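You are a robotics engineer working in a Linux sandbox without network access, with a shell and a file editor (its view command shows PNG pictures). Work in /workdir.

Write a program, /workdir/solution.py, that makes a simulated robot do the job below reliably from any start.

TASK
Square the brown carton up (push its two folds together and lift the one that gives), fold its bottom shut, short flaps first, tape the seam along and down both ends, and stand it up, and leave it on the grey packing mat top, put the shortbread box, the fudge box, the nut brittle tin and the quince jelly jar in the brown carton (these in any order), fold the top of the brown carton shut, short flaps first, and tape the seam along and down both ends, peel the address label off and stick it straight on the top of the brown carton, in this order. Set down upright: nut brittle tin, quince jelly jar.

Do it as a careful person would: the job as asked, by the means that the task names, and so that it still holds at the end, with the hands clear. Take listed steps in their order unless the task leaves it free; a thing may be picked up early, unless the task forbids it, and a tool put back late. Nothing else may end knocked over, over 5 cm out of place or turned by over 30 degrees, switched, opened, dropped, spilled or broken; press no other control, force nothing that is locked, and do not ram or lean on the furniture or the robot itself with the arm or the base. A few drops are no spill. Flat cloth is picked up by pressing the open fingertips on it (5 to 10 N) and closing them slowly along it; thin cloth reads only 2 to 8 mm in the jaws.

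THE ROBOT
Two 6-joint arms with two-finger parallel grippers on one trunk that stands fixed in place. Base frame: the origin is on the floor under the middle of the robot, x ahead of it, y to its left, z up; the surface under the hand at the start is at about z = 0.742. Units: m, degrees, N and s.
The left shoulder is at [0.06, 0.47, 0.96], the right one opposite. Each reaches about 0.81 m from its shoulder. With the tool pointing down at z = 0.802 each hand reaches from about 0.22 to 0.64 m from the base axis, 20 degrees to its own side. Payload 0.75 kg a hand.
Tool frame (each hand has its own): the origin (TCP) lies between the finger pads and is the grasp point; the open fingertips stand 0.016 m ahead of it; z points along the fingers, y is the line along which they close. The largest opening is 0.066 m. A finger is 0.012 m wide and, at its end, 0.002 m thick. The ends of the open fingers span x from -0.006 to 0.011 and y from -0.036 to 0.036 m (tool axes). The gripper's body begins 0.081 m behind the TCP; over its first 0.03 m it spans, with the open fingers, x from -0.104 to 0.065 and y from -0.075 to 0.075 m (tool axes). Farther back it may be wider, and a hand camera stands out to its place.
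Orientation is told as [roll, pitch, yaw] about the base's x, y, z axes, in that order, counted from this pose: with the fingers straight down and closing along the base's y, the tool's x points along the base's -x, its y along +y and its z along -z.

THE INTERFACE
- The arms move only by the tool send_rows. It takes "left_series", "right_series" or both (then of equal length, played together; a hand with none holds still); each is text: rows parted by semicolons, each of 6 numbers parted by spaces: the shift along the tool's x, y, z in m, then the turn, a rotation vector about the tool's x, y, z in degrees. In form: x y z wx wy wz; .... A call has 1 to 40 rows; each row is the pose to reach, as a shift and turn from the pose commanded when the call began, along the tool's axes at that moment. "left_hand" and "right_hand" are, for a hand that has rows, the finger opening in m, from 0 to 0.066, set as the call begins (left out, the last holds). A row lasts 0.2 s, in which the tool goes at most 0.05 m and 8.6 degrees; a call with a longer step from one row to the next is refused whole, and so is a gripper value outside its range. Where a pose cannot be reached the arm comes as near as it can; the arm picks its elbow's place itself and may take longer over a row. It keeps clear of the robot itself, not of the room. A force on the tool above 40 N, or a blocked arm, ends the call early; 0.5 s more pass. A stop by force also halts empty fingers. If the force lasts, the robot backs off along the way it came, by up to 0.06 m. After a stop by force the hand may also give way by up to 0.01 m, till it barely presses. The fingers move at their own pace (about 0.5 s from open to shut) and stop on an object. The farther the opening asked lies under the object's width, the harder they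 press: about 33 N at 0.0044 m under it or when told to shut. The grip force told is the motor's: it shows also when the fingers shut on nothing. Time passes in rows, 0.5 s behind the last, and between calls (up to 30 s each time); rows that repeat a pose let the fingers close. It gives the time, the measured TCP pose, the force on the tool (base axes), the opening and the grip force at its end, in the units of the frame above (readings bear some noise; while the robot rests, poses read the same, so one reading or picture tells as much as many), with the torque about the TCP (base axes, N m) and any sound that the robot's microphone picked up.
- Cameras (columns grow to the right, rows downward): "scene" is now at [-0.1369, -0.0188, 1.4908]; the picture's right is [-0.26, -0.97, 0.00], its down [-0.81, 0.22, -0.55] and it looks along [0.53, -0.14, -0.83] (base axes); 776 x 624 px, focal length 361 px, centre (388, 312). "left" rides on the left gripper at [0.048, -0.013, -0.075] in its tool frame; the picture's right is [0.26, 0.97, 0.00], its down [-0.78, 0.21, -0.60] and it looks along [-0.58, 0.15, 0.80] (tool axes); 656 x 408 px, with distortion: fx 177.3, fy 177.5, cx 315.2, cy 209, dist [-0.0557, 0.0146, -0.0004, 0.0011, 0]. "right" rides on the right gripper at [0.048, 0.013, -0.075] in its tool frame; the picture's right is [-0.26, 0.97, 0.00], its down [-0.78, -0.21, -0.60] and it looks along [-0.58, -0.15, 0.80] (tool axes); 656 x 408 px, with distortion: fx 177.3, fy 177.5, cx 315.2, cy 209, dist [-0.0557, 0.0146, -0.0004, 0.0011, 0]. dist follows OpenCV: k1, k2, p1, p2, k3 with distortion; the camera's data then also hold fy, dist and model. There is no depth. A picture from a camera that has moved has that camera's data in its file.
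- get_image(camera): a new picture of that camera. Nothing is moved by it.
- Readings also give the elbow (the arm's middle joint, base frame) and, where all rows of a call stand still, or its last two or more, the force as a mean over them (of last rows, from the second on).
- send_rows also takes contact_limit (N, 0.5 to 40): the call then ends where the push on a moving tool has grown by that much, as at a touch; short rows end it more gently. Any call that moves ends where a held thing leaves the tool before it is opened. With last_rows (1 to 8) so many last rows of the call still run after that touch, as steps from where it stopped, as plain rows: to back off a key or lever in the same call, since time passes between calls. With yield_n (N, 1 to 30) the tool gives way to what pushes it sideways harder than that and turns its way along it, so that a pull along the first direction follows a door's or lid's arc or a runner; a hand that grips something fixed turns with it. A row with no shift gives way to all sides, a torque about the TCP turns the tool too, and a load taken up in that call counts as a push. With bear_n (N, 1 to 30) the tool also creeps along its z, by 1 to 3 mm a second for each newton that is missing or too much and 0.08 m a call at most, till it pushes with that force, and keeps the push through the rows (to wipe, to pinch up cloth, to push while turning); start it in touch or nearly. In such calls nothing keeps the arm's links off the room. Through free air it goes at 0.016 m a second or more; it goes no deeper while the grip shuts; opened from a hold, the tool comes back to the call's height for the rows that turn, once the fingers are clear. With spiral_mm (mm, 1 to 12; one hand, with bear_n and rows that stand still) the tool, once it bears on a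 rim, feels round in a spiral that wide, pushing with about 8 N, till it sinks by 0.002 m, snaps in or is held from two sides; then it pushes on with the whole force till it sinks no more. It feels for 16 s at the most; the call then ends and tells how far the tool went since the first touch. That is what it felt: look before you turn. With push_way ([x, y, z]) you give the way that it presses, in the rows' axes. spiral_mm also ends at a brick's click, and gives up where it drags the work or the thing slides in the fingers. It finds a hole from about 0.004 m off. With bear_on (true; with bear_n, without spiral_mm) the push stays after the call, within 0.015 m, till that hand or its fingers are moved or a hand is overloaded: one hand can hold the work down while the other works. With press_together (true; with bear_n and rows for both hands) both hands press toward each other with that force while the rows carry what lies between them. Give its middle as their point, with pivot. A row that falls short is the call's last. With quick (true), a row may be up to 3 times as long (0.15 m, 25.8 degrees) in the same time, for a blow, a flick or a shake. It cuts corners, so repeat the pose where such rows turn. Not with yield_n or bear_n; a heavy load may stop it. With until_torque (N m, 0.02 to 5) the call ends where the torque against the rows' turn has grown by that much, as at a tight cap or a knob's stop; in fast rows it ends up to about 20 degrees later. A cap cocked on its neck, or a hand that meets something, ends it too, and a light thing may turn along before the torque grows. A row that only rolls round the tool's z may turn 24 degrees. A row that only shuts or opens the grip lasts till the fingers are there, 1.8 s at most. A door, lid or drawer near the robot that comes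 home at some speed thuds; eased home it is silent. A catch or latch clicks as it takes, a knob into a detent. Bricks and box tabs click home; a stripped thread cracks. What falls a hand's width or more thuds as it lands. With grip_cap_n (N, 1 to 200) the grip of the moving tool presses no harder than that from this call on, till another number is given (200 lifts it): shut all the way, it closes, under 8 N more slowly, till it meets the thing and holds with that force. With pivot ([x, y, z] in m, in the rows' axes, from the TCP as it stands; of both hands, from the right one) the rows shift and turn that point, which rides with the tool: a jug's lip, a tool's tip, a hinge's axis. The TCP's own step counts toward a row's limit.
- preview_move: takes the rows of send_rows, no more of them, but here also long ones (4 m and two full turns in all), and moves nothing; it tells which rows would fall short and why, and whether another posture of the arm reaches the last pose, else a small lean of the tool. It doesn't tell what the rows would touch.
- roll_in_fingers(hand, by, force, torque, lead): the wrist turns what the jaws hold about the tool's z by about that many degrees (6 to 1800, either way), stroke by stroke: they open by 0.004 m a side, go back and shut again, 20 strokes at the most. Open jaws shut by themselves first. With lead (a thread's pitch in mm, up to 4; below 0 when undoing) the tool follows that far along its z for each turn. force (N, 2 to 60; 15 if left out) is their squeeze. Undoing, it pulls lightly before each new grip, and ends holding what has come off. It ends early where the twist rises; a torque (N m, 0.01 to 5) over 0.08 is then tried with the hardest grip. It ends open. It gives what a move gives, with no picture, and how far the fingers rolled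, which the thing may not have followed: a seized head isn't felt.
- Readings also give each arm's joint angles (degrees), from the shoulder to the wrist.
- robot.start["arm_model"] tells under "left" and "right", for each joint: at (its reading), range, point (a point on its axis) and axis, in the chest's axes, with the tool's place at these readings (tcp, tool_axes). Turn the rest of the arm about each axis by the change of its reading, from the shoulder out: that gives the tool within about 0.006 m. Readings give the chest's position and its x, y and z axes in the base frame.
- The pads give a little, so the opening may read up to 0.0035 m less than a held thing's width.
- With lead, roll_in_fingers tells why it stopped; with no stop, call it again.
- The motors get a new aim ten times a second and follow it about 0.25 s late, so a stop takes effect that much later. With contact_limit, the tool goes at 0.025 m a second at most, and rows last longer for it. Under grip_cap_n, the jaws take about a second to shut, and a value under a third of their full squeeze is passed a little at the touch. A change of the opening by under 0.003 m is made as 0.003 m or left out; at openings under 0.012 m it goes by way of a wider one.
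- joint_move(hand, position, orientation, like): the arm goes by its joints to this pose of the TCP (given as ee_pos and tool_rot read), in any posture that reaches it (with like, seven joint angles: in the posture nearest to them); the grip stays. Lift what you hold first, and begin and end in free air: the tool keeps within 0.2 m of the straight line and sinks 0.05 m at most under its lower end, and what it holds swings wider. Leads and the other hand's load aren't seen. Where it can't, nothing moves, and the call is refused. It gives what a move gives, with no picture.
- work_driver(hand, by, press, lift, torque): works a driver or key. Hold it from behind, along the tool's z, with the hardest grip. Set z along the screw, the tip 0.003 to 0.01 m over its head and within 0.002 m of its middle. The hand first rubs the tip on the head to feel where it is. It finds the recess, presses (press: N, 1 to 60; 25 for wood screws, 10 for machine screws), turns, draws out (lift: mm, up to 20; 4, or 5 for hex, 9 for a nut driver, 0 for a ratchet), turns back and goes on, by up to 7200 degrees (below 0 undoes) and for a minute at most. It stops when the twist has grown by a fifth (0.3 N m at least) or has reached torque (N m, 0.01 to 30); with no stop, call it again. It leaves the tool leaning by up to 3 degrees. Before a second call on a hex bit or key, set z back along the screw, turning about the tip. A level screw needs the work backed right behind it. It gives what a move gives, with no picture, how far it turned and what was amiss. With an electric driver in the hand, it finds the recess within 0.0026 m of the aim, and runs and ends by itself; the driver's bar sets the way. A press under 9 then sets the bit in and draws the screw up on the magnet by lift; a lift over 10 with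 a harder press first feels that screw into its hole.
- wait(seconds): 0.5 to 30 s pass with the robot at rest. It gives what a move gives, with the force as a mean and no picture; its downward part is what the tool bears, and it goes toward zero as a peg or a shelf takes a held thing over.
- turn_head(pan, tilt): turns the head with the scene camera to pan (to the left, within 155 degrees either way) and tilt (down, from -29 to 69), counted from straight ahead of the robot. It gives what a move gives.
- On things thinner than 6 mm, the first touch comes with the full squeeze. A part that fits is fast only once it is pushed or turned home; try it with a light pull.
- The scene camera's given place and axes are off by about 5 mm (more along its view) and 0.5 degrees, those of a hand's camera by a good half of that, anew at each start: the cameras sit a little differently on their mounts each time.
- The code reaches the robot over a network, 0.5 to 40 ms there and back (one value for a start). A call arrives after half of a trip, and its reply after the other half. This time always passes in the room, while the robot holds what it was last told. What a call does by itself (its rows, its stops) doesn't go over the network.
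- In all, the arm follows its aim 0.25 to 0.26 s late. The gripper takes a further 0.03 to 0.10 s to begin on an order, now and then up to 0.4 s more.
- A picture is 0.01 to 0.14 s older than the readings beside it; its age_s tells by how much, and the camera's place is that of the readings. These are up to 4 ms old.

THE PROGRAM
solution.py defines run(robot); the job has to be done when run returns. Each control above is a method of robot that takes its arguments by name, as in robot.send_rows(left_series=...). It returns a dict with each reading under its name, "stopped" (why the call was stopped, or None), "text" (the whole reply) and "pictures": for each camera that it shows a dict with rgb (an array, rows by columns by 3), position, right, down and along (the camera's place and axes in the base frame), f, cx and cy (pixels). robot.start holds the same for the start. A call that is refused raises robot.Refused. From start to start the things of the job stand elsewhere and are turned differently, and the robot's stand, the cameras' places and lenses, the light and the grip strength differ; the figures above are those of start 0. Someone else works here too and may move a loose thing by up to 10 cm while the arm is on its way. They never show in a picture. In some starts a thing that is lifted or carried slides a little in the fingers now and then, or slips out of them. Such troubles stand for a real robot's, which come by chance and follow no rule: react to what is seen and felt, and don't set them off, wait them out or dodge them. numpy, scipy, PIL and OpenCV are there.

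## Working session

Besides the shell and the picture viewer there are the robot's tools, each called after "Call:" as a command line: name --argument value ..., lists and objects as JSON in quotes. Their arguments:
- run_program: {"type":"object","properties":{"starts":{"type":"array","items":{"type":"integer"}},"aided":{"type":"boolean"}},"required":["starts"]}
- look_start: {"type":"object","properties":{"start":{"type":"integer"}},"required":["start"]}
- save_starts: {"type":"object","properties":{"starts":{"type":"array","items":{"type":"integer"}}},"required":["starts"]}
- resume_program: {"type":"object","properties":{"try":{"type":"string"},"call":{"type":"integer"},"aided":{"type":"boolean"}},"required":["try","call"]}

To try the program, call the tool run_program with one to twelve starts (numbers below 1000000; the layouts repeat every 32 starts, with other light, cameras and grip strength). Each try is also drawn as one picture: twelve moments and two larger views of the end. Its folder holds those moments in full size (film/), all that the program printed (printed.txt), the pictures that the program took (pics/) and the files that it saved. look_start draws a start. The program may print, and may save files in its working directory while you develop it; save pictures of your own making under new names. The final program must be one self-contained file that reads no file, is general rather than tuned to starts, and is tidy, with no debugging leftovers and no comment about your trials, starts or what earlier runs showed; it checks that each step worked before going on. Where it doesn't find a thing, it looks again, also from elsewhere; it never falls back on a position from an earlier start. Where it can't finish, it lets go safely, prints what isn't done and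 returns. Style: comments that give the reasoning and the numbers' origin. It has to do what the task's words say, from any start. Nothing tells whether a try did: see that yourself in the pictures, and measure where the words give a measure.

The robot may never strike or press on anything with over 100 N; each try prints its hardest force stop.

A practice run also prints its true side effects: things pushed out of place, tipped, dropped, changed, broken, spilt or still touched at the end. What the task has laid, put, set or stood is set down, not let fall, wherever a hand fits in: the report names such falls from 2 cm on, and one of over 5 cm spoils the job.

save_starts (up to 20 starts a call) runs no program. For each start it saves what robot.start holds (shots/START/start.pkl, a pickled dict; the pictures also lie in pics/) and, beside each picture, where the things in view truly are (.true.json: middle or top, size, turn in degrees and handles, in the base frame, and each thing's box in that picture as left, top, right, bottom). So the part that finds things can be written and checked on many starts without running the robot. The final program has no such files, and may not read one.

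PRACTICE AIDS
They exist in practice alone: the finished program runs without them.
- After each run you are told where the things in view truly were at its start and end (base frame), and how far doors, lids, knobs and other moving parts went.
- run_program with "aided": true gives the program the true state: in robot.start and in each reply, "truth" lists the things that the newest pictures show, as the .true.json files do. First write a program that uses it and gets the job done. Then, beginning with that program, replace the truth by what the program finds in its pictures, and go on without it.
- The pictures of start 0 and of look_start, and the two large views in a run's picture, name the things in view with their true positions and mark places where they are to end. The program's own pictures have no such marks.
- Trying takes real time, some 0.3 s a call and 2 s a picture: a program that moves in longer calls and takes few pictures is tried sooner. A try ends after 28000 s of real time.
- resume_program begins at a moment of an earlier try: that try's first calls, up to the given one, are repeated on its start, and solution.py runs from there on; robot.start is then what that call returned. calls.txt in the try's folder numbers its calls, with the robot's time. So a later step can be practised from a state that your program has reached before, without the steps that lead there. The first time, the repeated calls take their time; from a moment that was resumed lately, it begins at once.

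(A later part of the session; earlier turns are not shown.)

```bash
cd /workdir && ls && wc -l dev/*.py
```

```text
__pycache__
dev
fk
lg
mk
old
pics
runs
shots
solution.py
start0
tmp
   559 dev/base.py
   112 dev/carton.py
   150 dev/dbg.py
    49 dev/dbgrun.py
    41 dev/fake.py
   127 dev/find.py
   210 dev/main.py
   231 dev/pack.py
   292 dev/see.py
   845 dev/steps.py
   216 dev/thing.py
    13 dev/x1.py
    23 dev/x2.py
  2868 total
```

```bash
cd /workdir && cat dev/base.py
```

```text
import math
import re
from collections import namedtuple
from copy import copy
from itertools import product

import cv2
import numpy as np
from scipy.optimize import least_squares, minimize
from scipy.spatial.distance import cdist
from scipy.spatial.transform import Rotation


# ---------------------------------------------------------------- geometry

def vec(*v):
    return np.array(v, float)


EX, EY, EZ = np.eye(3)
DOWN = np.diag([-1.0, 1.0, -1.0])  # the tool's axes at roll = pitch = yaw = 0


def unit(v):
    return np.asarray(v, float) / np.linalg.norm(v)


def cos(deg):
    return math.cos(math.radians(deg))


def sin(deg):
    return math.sin(math.radians(deg))


def wrap(deg, period=360.0):
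    return (deg + period / 2) % period - period / 2


def rx(deg):
    c, s = cos(deg), sin(deg)
    return np.array([[1, 0, 0], [0, c, -s], [0, s, c]])


def ry(deg):
    c, s = cos(deg), sin(deg)
    return np.array([[c, 0, s], [0, 1, 0], [-s, 0, c]])


def rz(deg):
    c, s = cos(deg), sin(deg)
    return np.array([[c, -s, 0], [s, c, 0], [0, 0, 1]])


def turn(rotvec):
    return Rotation.from_rotvec(rotvec, degrees=True).as_matrix()


def turn_between(Ra, Rb):
    """Rotation vector (degrees, in Ra's axes) that takes Ra to Rb."""
    return Rotation.from_matrix(Ra.T @ Rb).as_rotvec(degrees=True)


def from_rpy(rpy):
    return rz(rpy[2]) @ ry(rpy[1]) @ rx(rpy[0]) @ DOWN


def to_rpy(R):
    return Rotation.from_matrix(R @ DOWN).as_euler("xyz", degrees=True)


def heading(v):
    return math.degrees(math.atan2(v[1], v[0]))


def aim(azimuth, tilt, roll=0.0):
    """Tool axes with the fingers leaning `tilt` out of the vertical toward `azimuth`.

    At roll 0 the jaws close level and the tall camera bracket (tool -x) is on the upper side.
    """
    return rz(azimuth) @ ry(-tilt) @ DOWN @ rz(roll)


def flat(azimuth):
    return vec(cos(azimuth), sin(azimuth), 0)


def tool(pointing, closing, bracket):
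    """Tool axes from the fingers' direction, the jaws' line and the side for the tall bracket."""
    z = unit(pointing)
    x = unit(np.cross(closing, z))
    x = -x if x @ bracket > 0 else x
    return np.column_stack([x, np.cross(z, x), z])


def fingertip(y=0.0):
    """The end of a finger that stands `y` beside the tool's middle, in tool axes."""
    return vec(0.002, y, 0.016)


def edgewise(azimuth, tilt, side):
    """As aim(), with one finger under the other and the bracket to the left (side 1) or right."""
    return aim(azimuth, tilt, -90 * side)


def lower_tip(R, opening):
    return fingertip(-np.sign(R[2, 1]) * (opening / 2 + 0.002))


def put(point, R, part):
    """TCP pose that puts `part` (a point in tool axes) at `point`."""
    return np.asarray(point, float) - R @ part, R


def relative(frame, pose):
    return frame[1].T @ (pose[0] - frame[0]), frame[1].T @ pose[1]


def placed(frame, pose):
    return frame[0] + frame[1] @ pose[0], frame[1] @ pose[1]


def nudged(pose, by):
    """A pose shifted (m) and turned (degrees) along its own axes by six numbers."""
    return placed(pose, (by[:3], turn(by[3:])))


# ---------------------------------------------------------------- arm model
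# Link lengths and joint ranges are those of robot.start["arm_model"].

HANDS = ("left", "right")
SHOULDER = {"left": vec(0.06, 0.47, 0.96), "right": vec(0.06, -0.47, 0.96)}
SENSE = {"left": vec(-1, 1, 1, -1, 1, -1), "right": np.ones(6)}
UPPER_ARM, FOREARM, WRIST_TO_TCP = math.hypot(0.3, 0.06), 0.3, 0.2
ELBOW_KINK = math.degrees(math.atan2(0.06, 0.3))
JOINT_LOW, JOINT_HIGH = vec(-165, -100, 20, -165, -100, -165), vec(165, 70, 170, 165, 122, 165)


def links(hand, q):
    """Elbow, wrist and TCP positions and the tool's axes at the joint angles q."""
    q = q * SENSE[hand]
    elbow = SHOULDER[hand] + (rz(q[0]) @ ry(q[1] + ELBOW_KINK))[:, 2] * UPPER_ARM
    R = rz(q[0]) @ ry(q[1] + q[2])
    wrist = elbow + R[:, 2] * FOREARM
    R = R @ rz(q[3]) @ ry(q[4]) @ rz(q[5])
    return elbow, wrist, wrist + R[:, 2] * WRIST_TO_TCP, R


def solve_joints(hand, p, R, near=None):
    """Joint angles for a TCP pose, in the posture nearest to `near`; out of reach, the arm is stretched toward it."""
    d = p - R[:, 2] * WRIST_TO_TCP - SHOULDER[hand]
    c = min(1.0, (d @ d - UPPER_ARM ** 2 - FOREARM ** 2) / (2 * UPPER_ARM * FOREARM))
    bend = math.acos(c)
    lean = math.atan2(math.hypot(d[0], d[1]), d[2])
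    lean -= math.atan2(FOREARM * math.sin(bend), UPPER_ARM + FOREARM * c)
    arm = [heading(d), math.degrees(lean) - ELBOW_KINK, math.degrees(bend) + ELBOW_KINK]
    W = (rz(arm[0]) @ ry(arm[1] + arm[2])).T @ R
    pitch = math.degrees(math.acos(min(1.0, max(-1.0, W[2, 2]))))
    both = [vec(*arm, heading(s * W[:, 2]), s * pitch, heading([-s * W[2, 0], s * W[2, 1]])) * SENSE[hand]
            for s in (1, -1)]
    if near is None:
        return both[0]
    return min((near + wrap(q - near) for q in both), key=lambda q: np.abs(q - near).sum())


def joint_margin(q):
    return min((q - JOINT_LOW).min(), (JOINT_HIGH - q).min())


def overreach(hand, p, R):
    """How far (m) a pose lies beyond the stretched arm."""
    return np.linalg.norm(p - R[:, 2] * WRIST_TO_TCP - SHOULDER[hand]) - UPPER_ARM - FOREARM


def joint_lag(hand, q, way):
    """How far (degrees) each joint rests from its command after it has moved `way` (-1 to 1).

    A soft joint sags with the weight that it bears and trails by its friction, which grows
    with that weight too. The factors are a least-squares fit to free moves of these arms.
    """
    elbow, wrist, _, R = links(hand, q)
    a = q * SENSE[hand]
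    lift_axis = rz(a[0])[:, 1]
    pitch_axis = (rz(a[0]) @ ry(a[1] + a[2]) @ rz(a[3]))[:, 1]
    gripper = wrist + R[:, 2] * 0.1
    shoulder = np.cross(EZ, gripper + 0.6 * wrist + 1.2 * elbow - 2.8 * SHOULDER[hand]) @ lift_axis
    moment = np.cross(EZ, gripper - wrist)
    roll, pitch = moment @ unit(wrist - elbow) * SENSE[hand][3], moment @ pitch_axis
    sag = vec(0, 0.16 + 0.9 * shoulder, 0.53, 5.5 * roll, 2.9 * pitch - 0.07, 0.05)
    friction = vec(0.1, 0.22 + 0.62 * abs(shoulder), 0.5, 0.12 + 2.2 * abs(roll), 0.24, 0.16)
    return sag - friction * way


STIFFNESS = vec(86, 530, 454, 21, 74, 21)  # N m a radian, from how far the joints give under a push


def joint_give(hand, q, force, point):
    """How far (degrees) the joints' command must lead for `point` to push with `force`."""
    elbow, wrist, _, R = links(hand, q)
    a = q * SENSE[hand]
    forearm = rz(a[0]) @ ry(a[1] + a[2])
    axes = np.array([EZ, forearm[:, 1], forearm[:, 1], forearm[:, 2], (forearm @ rz(a[3]))[:, 1], R[:, 2]])
    levers = point - np.array([SHOULDER[hand], SHOULDER[hand], elbow, wrist, wrist, wrist])
    return np.degrees((np.cross(levers, force) * axes).sum(axis=1) / STIFFNESS) * SENSE[hand]


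# ---------------------------------------------------------------- choosing routes

TABLE, MAT = 0.740, 0.741
PLATE_EDGE, PLATE_TOP = 0.18, 0.83  # the robot's own base plate
# Outline of the gripper in tool axes: its rail, the hand camera, the tall bracket, the fingers' roots.
GRIPPER = np.array(
    [(x, y, z) for z in (-0.081, -0.111) for x in (-0.018, 0.018) for y in np.linspace(-0.075, 0.075, 7)]
    + [(x, y, z) for y in (-0.025, 0.025) for x, z in
       ((0.065, -0.075), (0.065, -0.1), (0.04, -0.075), (-0.045, -0.115), (-0.075, -0.112), (-0.104, -0.102), (-0.112, -0.13))])


def outline(p, R):
    return p + GRIPPER @ R.T


def outside(*beyond):
    """Distance from a solid, given how far a point lies beyond each of its sides."""
    beyond = np.array(beyond)
    return np.linalg.norm(np.maximum(beyond, 0), axis=0) + np.minimum(beyond.max(axis=0), 0)


# An obstacle is a function that gives the distance of points from it.
def table(points):
    return np.minimum(points[:, 2] - TABLE, outside(points[:, 0] - PLATE_EDGE, points[:, 2] - PLATE_TOP))


def other_hand(*poses):
    cloud = np.vstack([outline(*pose) for pose in poses])
    return lambda points: cdist(points, cloud).min(axis=1) - 0.025


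def clearance(poses, obstacles):
    """Room (m) around the gripper and around the wrist's motors, a ball of 0.06."""
    points = np.vstack([outline(*pose) for pose in poses])
    wrists = np.array([p - R[:, 2] * WRIST_TO_TCP for p, R in poses])
    return min(min(solid(points).min(), solid(wrists).min() - 0.06) for solid in (table, *obstacles))


def finger_room(poses, opening, obstacles):
    """Room (m) around the fingers, wedges that widen by 17 degrees outward and by 13 and 24 to their sides."""
    wedges = np.array([(x, side * (opening / 2 + 0.003 + 0.3 * back), 0.016 - back) for back in np.arange(0, 0.08, 0.015)
                       for x in (-0.006 - 0.23 * back, 0.002, 0.011 + 0.44 * back) for side in (1, -1)])
    points = np.vstack([p + wedges @ R.T for p, R in poses])
    return min((solid(points).min() for solid in obstacles), default=1)


def rate_route(hand, poses, obstacles=(), least=-180.0, untouched=()):
    """How much room a route leaves (degrees in the joints, mm around the gripper), and its first posture.

    The fingers may go near the obstacles, since they work on them, but not near what is to stay `untouched`.
    """
    best = (least, None)
    poses = [pose[:2] for pose in poses]
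    if any(overreach(hand, *pose) > 0 for pose in poses):
        return best
    poses = poses[:1] + [pose for a, b in zip(poses, poses[1:]) for pose in between(a, b, steps_between(a, b, 0.05, 12))]
    room = 1000 * min(clearance(poses, obstacles), finger_room(poses, 0.06, untouched))
    q = solve_joints(hand, *poses[0])
    for first in (q, wrap(q * vec(1, 1, 1, 1, -1, 1) + vec(0, 0, 0, 180, 0, 180))):
        margin, last = room, first
        for pose in poses:
            q = solve_joints(hand, *pose, last)
            # Near its straight posture the wrist would have to whirl round: no more than 35 degrees a step.
            margin = min(margin, joint_margin(q), 35 - np.abs(q - last).max(), abs(q[4]) - 4 if q[4] * last[4] > 0 else -2.5)
            if margin <= best[0]:
                break
            last = q
        else:
            best = (margin, first)
    return best


Plan = namedtuple("Plan", "route posture option room")


def choose(hand, route, options, obstacles=(), enough=10, least=-3, untouched=()):
    """The plan for the first option whose route leaves enough room, else for the roomiest."""
    best = (-180.0, None, None)
    for option in options:
        margin, q = rate_route(hand, route(*option), obstacles, best[0], untouched)
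        if margin > best[0]:
            best = (margin, option, q)
        if margin >= enough:
            break
    note("choose", hand, route.__name__, best, route, obstacles)
    if best[0] < least:
        raise NoWay("the %s hand has no way to %s" % (hand, route.__name__.replace("_", " ")))
    return Plan(route(*best[1]), best[2], best[1], best[0])


# ---------------------------------------------------------------- moving

NO_PUSH = np.zeros((2, 3))


def pushing(pose, force, part=fingertip()):
    """A pose at which `part` of the tool pushes with `force` (N, base axes)."""
    return pose[0], pose[1], np.array([pose[1].T @ force, part])


class Stuck(Exception):
    """A step did not work."""


class NoWay(Stuck):
    """There is no route for a step, so nothing has moved."""


class Arm:
    """What is wanted of one arm (goal) and what the robot was last told (command)."""

    def __init__(self, hand):
        self.hand = hand
        self.goal = self.command = self.q = None
        self.push = NO_PUSH
        self.way = np.zeros(6)    # the way in which each joint last moved
        self.trim = np.zeros(3)   # what the lag model misses at this place
        self.error = np.zeros(9)  # true minus read: six joint angles and the shoulder's place

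    def truly(self, pose, q):
        """The true pose of something on the hand, from its read pose and the read joints."""
        p, R = placed(links(self.hand, q + self.error[:6])[2:], relative(links(self.hand, q)[2:], pose))
        return p + self.error[6:], R

    def joints_for(self, p, R, near):
        return solve_joints(self.hand, p - self.error[6:], R, near) - self.error[:6]

    def row(self, p, R, push=NO_PUSH):
        """Take the next goal; return the command that brings the soft arm there.

        With `push` (a force and a point, in tool axes) it also leans on what it touches there.
        """
        q = self.joints_for(p + self.trim, R, self.q)
        if joint_margin(q) < -12 or overreach(self.hand, p, R) > 0.02:
            raise Stuck("the %s hand cannot reach %s %s" % (self.hand, np.round(p, 3), q.round()))
        q = q.clip(np.minimum(JOINT_LOW, self.q), np.maximum(JOINT_HIGH, self.q))
        self.goal, self.push = (p, R), push
        self.way = np.clip(self.way + (q - self.q) / 0.15, -1, 1)
        self.q = q
        lead = joint_give(self.hand, q, R @ push[0], p + R @ push[1])
        return links(self.hand, q + lead - joint_lag(self.hand, q, self.way))[2:]


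class Body:
    """Both arms, and what is known of the table. Poses are (position, axes); None keeps what is there."""

    def __init__(self, robot):
        self.robot = robot
        self.now = robot.start
        self.arm = {hand: Arm(hand) for hand in HANDS}
        self.holding = False  # whether a thing that leaves the fingers matters just now
        self.mount = {camera: np.zeros(6) for camera in ("scene", *HANDS)}  # each camera's error of place and aim
        self.mat = None  # the mat's x, y and turn
        self.carton = None
        self.expected = None  # the carton as the step in hand will leave it
        self.things = {}  # what else stands on the table, by name
        self.packed = {}  # the goods in the carton, and the slot of each
        self.gun_home = None
        self.take_over(HANDS)

    def around(self, *but):
        """All obstacles except the carton and the things named. The instruction card stands 0.33 beyond the mat's middle."""
        def card(points):
            return outside(self.mat[0] + 0.31 - points[:, 0], points[:, 2] - 1.0)
        return [card] + [thing for name, thing in self.things.items() if name not in but]

    def choose(self, hand, route, options, also=(), **limits):
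        return choose(hand, route, options, [*self.around(), *also], untouched=self.around(), **limits)

    def take_over(self, hands):
        """After a stop the robot holds the measured pose: go on from there."""
        for hand in hands:
            arm = self.arm[hand]
            arm.q, arm.way, arm.trim = self.joints(hand), np.zeros(6), np.zeros(3)
            arm.command = arm.row(*self.pose(hand))

    def pose(self, hand):
        read = vec(*self.now[hand + "_ee_pos"]), from_rpy(self.now[hand + "_tool_rot"])
        return self.arm[hand].truly(read, self.joints(hand))

    def goal(self, hand):
        return self.arm[hand].goal

    def joints(self, hand):
        return np.delete(self.now[hand + "_joint angles"], 2)

    def where(self, hand, part):
        p, R = self.pose(hand)
        return p + R @ part

    def lag(self, hand):
        """Measured minus wanted position: what the hand touches pushes it this way."""
        return self.pose(hand)[0] - self.goal(hand)[0]

    def opening(self, hand):
        return self.now[hand + "_opening"]

    def send(self, goals, jaws, options, stumbles=3):
        """Play equally long lists of goals; False if a touch that was asked for ended them."""
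        rows, source = {hand: [] for hand in goals}, []
        last = {hand: self.arm[hand].command for hand in goals}
        for index, poses in enumerate(zip(*goals.values())):
            new = {hand: self.arm[hand].row(*pose) for hand, pose in zip(goals, poses)}
            parts = max(steps_between(last[hand], new[hand], 0.048, 8.3) for hand in goals)
            for hand in goals:
                rows[hand] += between(last[hand], new[hand], parts)
            source += [index] * parts
            last = new
        for first in range(0, len(source), 40):
            call = {hand + "_hand": float(width) for hand, width in jaws.items()}
            for hand in goals:
                p0, R0 = self.arm[hand].command
                chunk = rows[hand][first:first + 40]
                call[hand + "_series"] = ";".join(
                    " ".join("%.6f" % v for v in (*(R0.T @ (p - p0)), *turn_between(R0, R))) for p, R in chunk)
                self.arm[hand].command = chunk[-1]
            self.now = self.robot.send_rows(**call, **options)
            # A row that falls a little short, or a thing that only brushed both fingers, is no reason to give up.
            stumble = re.search(r"out of reach.*?row (\d+)", self.now["text"])
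            if not self.holding and "left the tool" in (self.now["stopped"] or ""):
                stumble = re.search(r"row (\d+)", self.now["stopped"])
            if stumble or self.now["stopped"]:
                self.take_over(goals)
                if not stumble:
                    if "contact_limit" in options and "left the tool" not in self.now["stopped"]:
                        return False
                    raise Stuck(self.now["stopped"])
                if not stumbles:
                    raise Stuck("a move keeps falling short")
                reached = source[min(first + int(stumble[1]), len(source) - 1)]
                return self.send({hand: goals[hand][reached:] for hand in goals}, jaws, options, stumbles - 1)
        return True

    def move_both(self, waypoints, jaws=None, step=0.035, swing=6.5, **options):
        """Straight lines through waypoints ({hand: pose}), the hands in step with each other."""
        jaws = jaws or {}
        at = {hand: self.goal(hand) for hand in HANDS if hand in jaws or any(hand in w for w in waypoints)}
        goals = {hand: [] for hand in at}
        for waypoint in waypoints:
            to = {}
            for hand, (p0, R0) in at.items():
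                p, R = waypoint.get(hand, (None, None))[:2]
                to[hand] = (p0 if p is None else np.asarray(p, float), R0 if R is None else R)
            pushes = {hand: (waypoint[hand][2:] or (NO_PUSH,))[0] if hand in waypoint else self.arm[hand].push for hand in at}
            parts = max(max(steps_between(at[hand], to[hand], step, swing),
                            math.ceil(np.linalg.norm(pushes[hand][0] - self.arm[hand].push[0]) / 2)) for hand in at)
            for hand in at:
                ramp = np.linspace(self.arm[hand].push, pushes[hand], parts + 1)[1:]
                goals[hand] += [(*pose, push) for pose, push in zip(between(at[hand], to[hand], parts), ramp)]
                self.arm[hand].push = pushes[hand]
            at = to
        return self.send(goals, jaws, options)

    def move(self, hand, *poses, jaws=None, **options):
        return self.move_both([{hand: pose} for pose in poses], None if jaws is None else {hand: jaws}, **options)

    def shift(self, hand, by, **options):
        return self.move(hand, (self.goal(hand)[0] + by, None), **options)

    def grip(self, hand, width, **options):
        return self.move(hand, (None, None), (None, None), jaws=width, **options)

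    def settle(self, *hands, within=0.0015):
        """In free air: trim away the last millimetres between reading and goal."""
        for _ in range(3):
            off = [hand for hand in hands if np.linalg.norm(self.lag(hand)) > within]
            if not off:
                return
            for hand in off:
                self.arm[hand].trim = np.clip(self.arm[hand].trim - 0.8 * self.lag(hand), -0.022, 0.022)
            self.move_both([{hand: (None, None) for hand in off}])

    def jump(self, hand, p, R, like=None):
        """Go by the joints. This also makes the robot's command exactly known again."""
        arm = self.arm[hand]
        q = arm.joints_for(p, R, arm.q if like is None else like)
        if joint_margin(q) < -12 or overreach(hand, p, R) > 0.02:
            raise Stuck("the %s hand cannot reach %s %s" % (hand, np.round(p, 3), q.round()))
        solids = [*self.around(), self.carton] if self.carton else []

        def room(*postures):
            poses = [links(hand, at)[2:] for a, b in zip(postures, postures[1:]) for at in np.linspace(a, b, 10)]
            return min(clearance(poses, solids), *[solid(np.array([pose[0] for pose in poses])).min() - 0.03 for solid in (table, *solids)])

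        # Where the direct way sweeps close to something, or is refused, go by way of a posture with the wrist raised.
        ways = [[q]] + [[(arm.q + q) / 2 - vec(0, back, back / 3, 0, 0, 0), q] for back in (10, 25, 40)]
        enough = min(0.03, room(arm.q, arm.q) - 0.005, room(q, q) - 0.005)
        for way in sorted(ways, key=lambda way: -min(enough, room(arm.q, *way))):
            note('jump', hand, len(way), enough, room(arm.q, *way))
            if all(self.by_joints(hand, posture) for posture in way):
                return
        raise Stuck("the %s arm finds no way to %s" % (hand, np.round(p, 3)))

    def begin(self, hand, plan):
        self.jump(hand, *plan.route[0][:2], like=plan.posture)

    def by_joints(self, hand, q):
        p, R = links(hand, q)[2:]
        try:
            self.now = self.robot.joint_move(hand=hand, position=p.tolist(), orientation=to_rpy(R).tolist(),
                                             like=np.insert(q, 2, 0.0).tolist())
        except self.robot.Refused as e:
            note("refused", hand, self.arm[hand].q.round(), q.round(), str(e)[:300])
            return False
        arm = self.arm[hand]
        arm.goal, arm.command = arm.truly((p, R), q), (p, R)
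        arm.q, arm.way, arm.trim, arm.push = q, np.zeros(6), np.zeros(3), NO_PUSH
        if self.now["stopped"]:
            self.take_over([hand])
            if self.holding or "left the tool" not in self.now["stopped"]:
                raise Stuck(self.now["stopped"])
        return not self.now["stopped"]

    def force(self, hand):
        return vec(*self.now[hand + "_wrist_force"])

    def press(self, hand, way, most, give=0.009):
        """Creep along `way` until the hand stays `give` behind or bears 18 N; False if nothing is met.

        Friction alone leaves a hand up to 5 mm behind and shows as up to 12 N, so less proves nothing.
        """
        for _ in range(math.ceil(most / 0.004)):
            self.shift(hand, 0.004 * way)
            if -self.lag(hand) @ way > give or -self.force(hand) @ way > 18:
                return True
        return False

    def glide(self, hand, by, step=0.005):
        """Move level in short steps, trimming the height after each: good to about a millimetre."""
        parts = math.ceil(np.linalg.norm(by) / step)
        for part in range(parts):
            self.shift(hand, by / parts)
            note('glide', np.round(self.lag(hand) * 1000, 1))
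            if part:
                self.arm[hand].trim = self.arm[hand].trim - 0.6 * self.lag(hand)[2] * EZ

    def wait(self, seconds):
        self.now = self.robot.wait(seconds=seconds)

    def picture(self, camera):
        return self.robot.get_image(camera=camera)["pictures"][camera]


def steps_between(a, b, step, swing):
    return max(1, math.ceil(max(np.linalg.norm(b[0] - a[0]) / step,
                                np.linalg.norm(turn_between(a[1], b[1])) / swing)))


def between(a, b, parts):
    w = turn_between(a[1], b[1])
    return [(a[0] + (b[0] - a[0]) * t, a[1] @ turn(w * t)) for t in np.arange(1, parts + 1) / parts]
```

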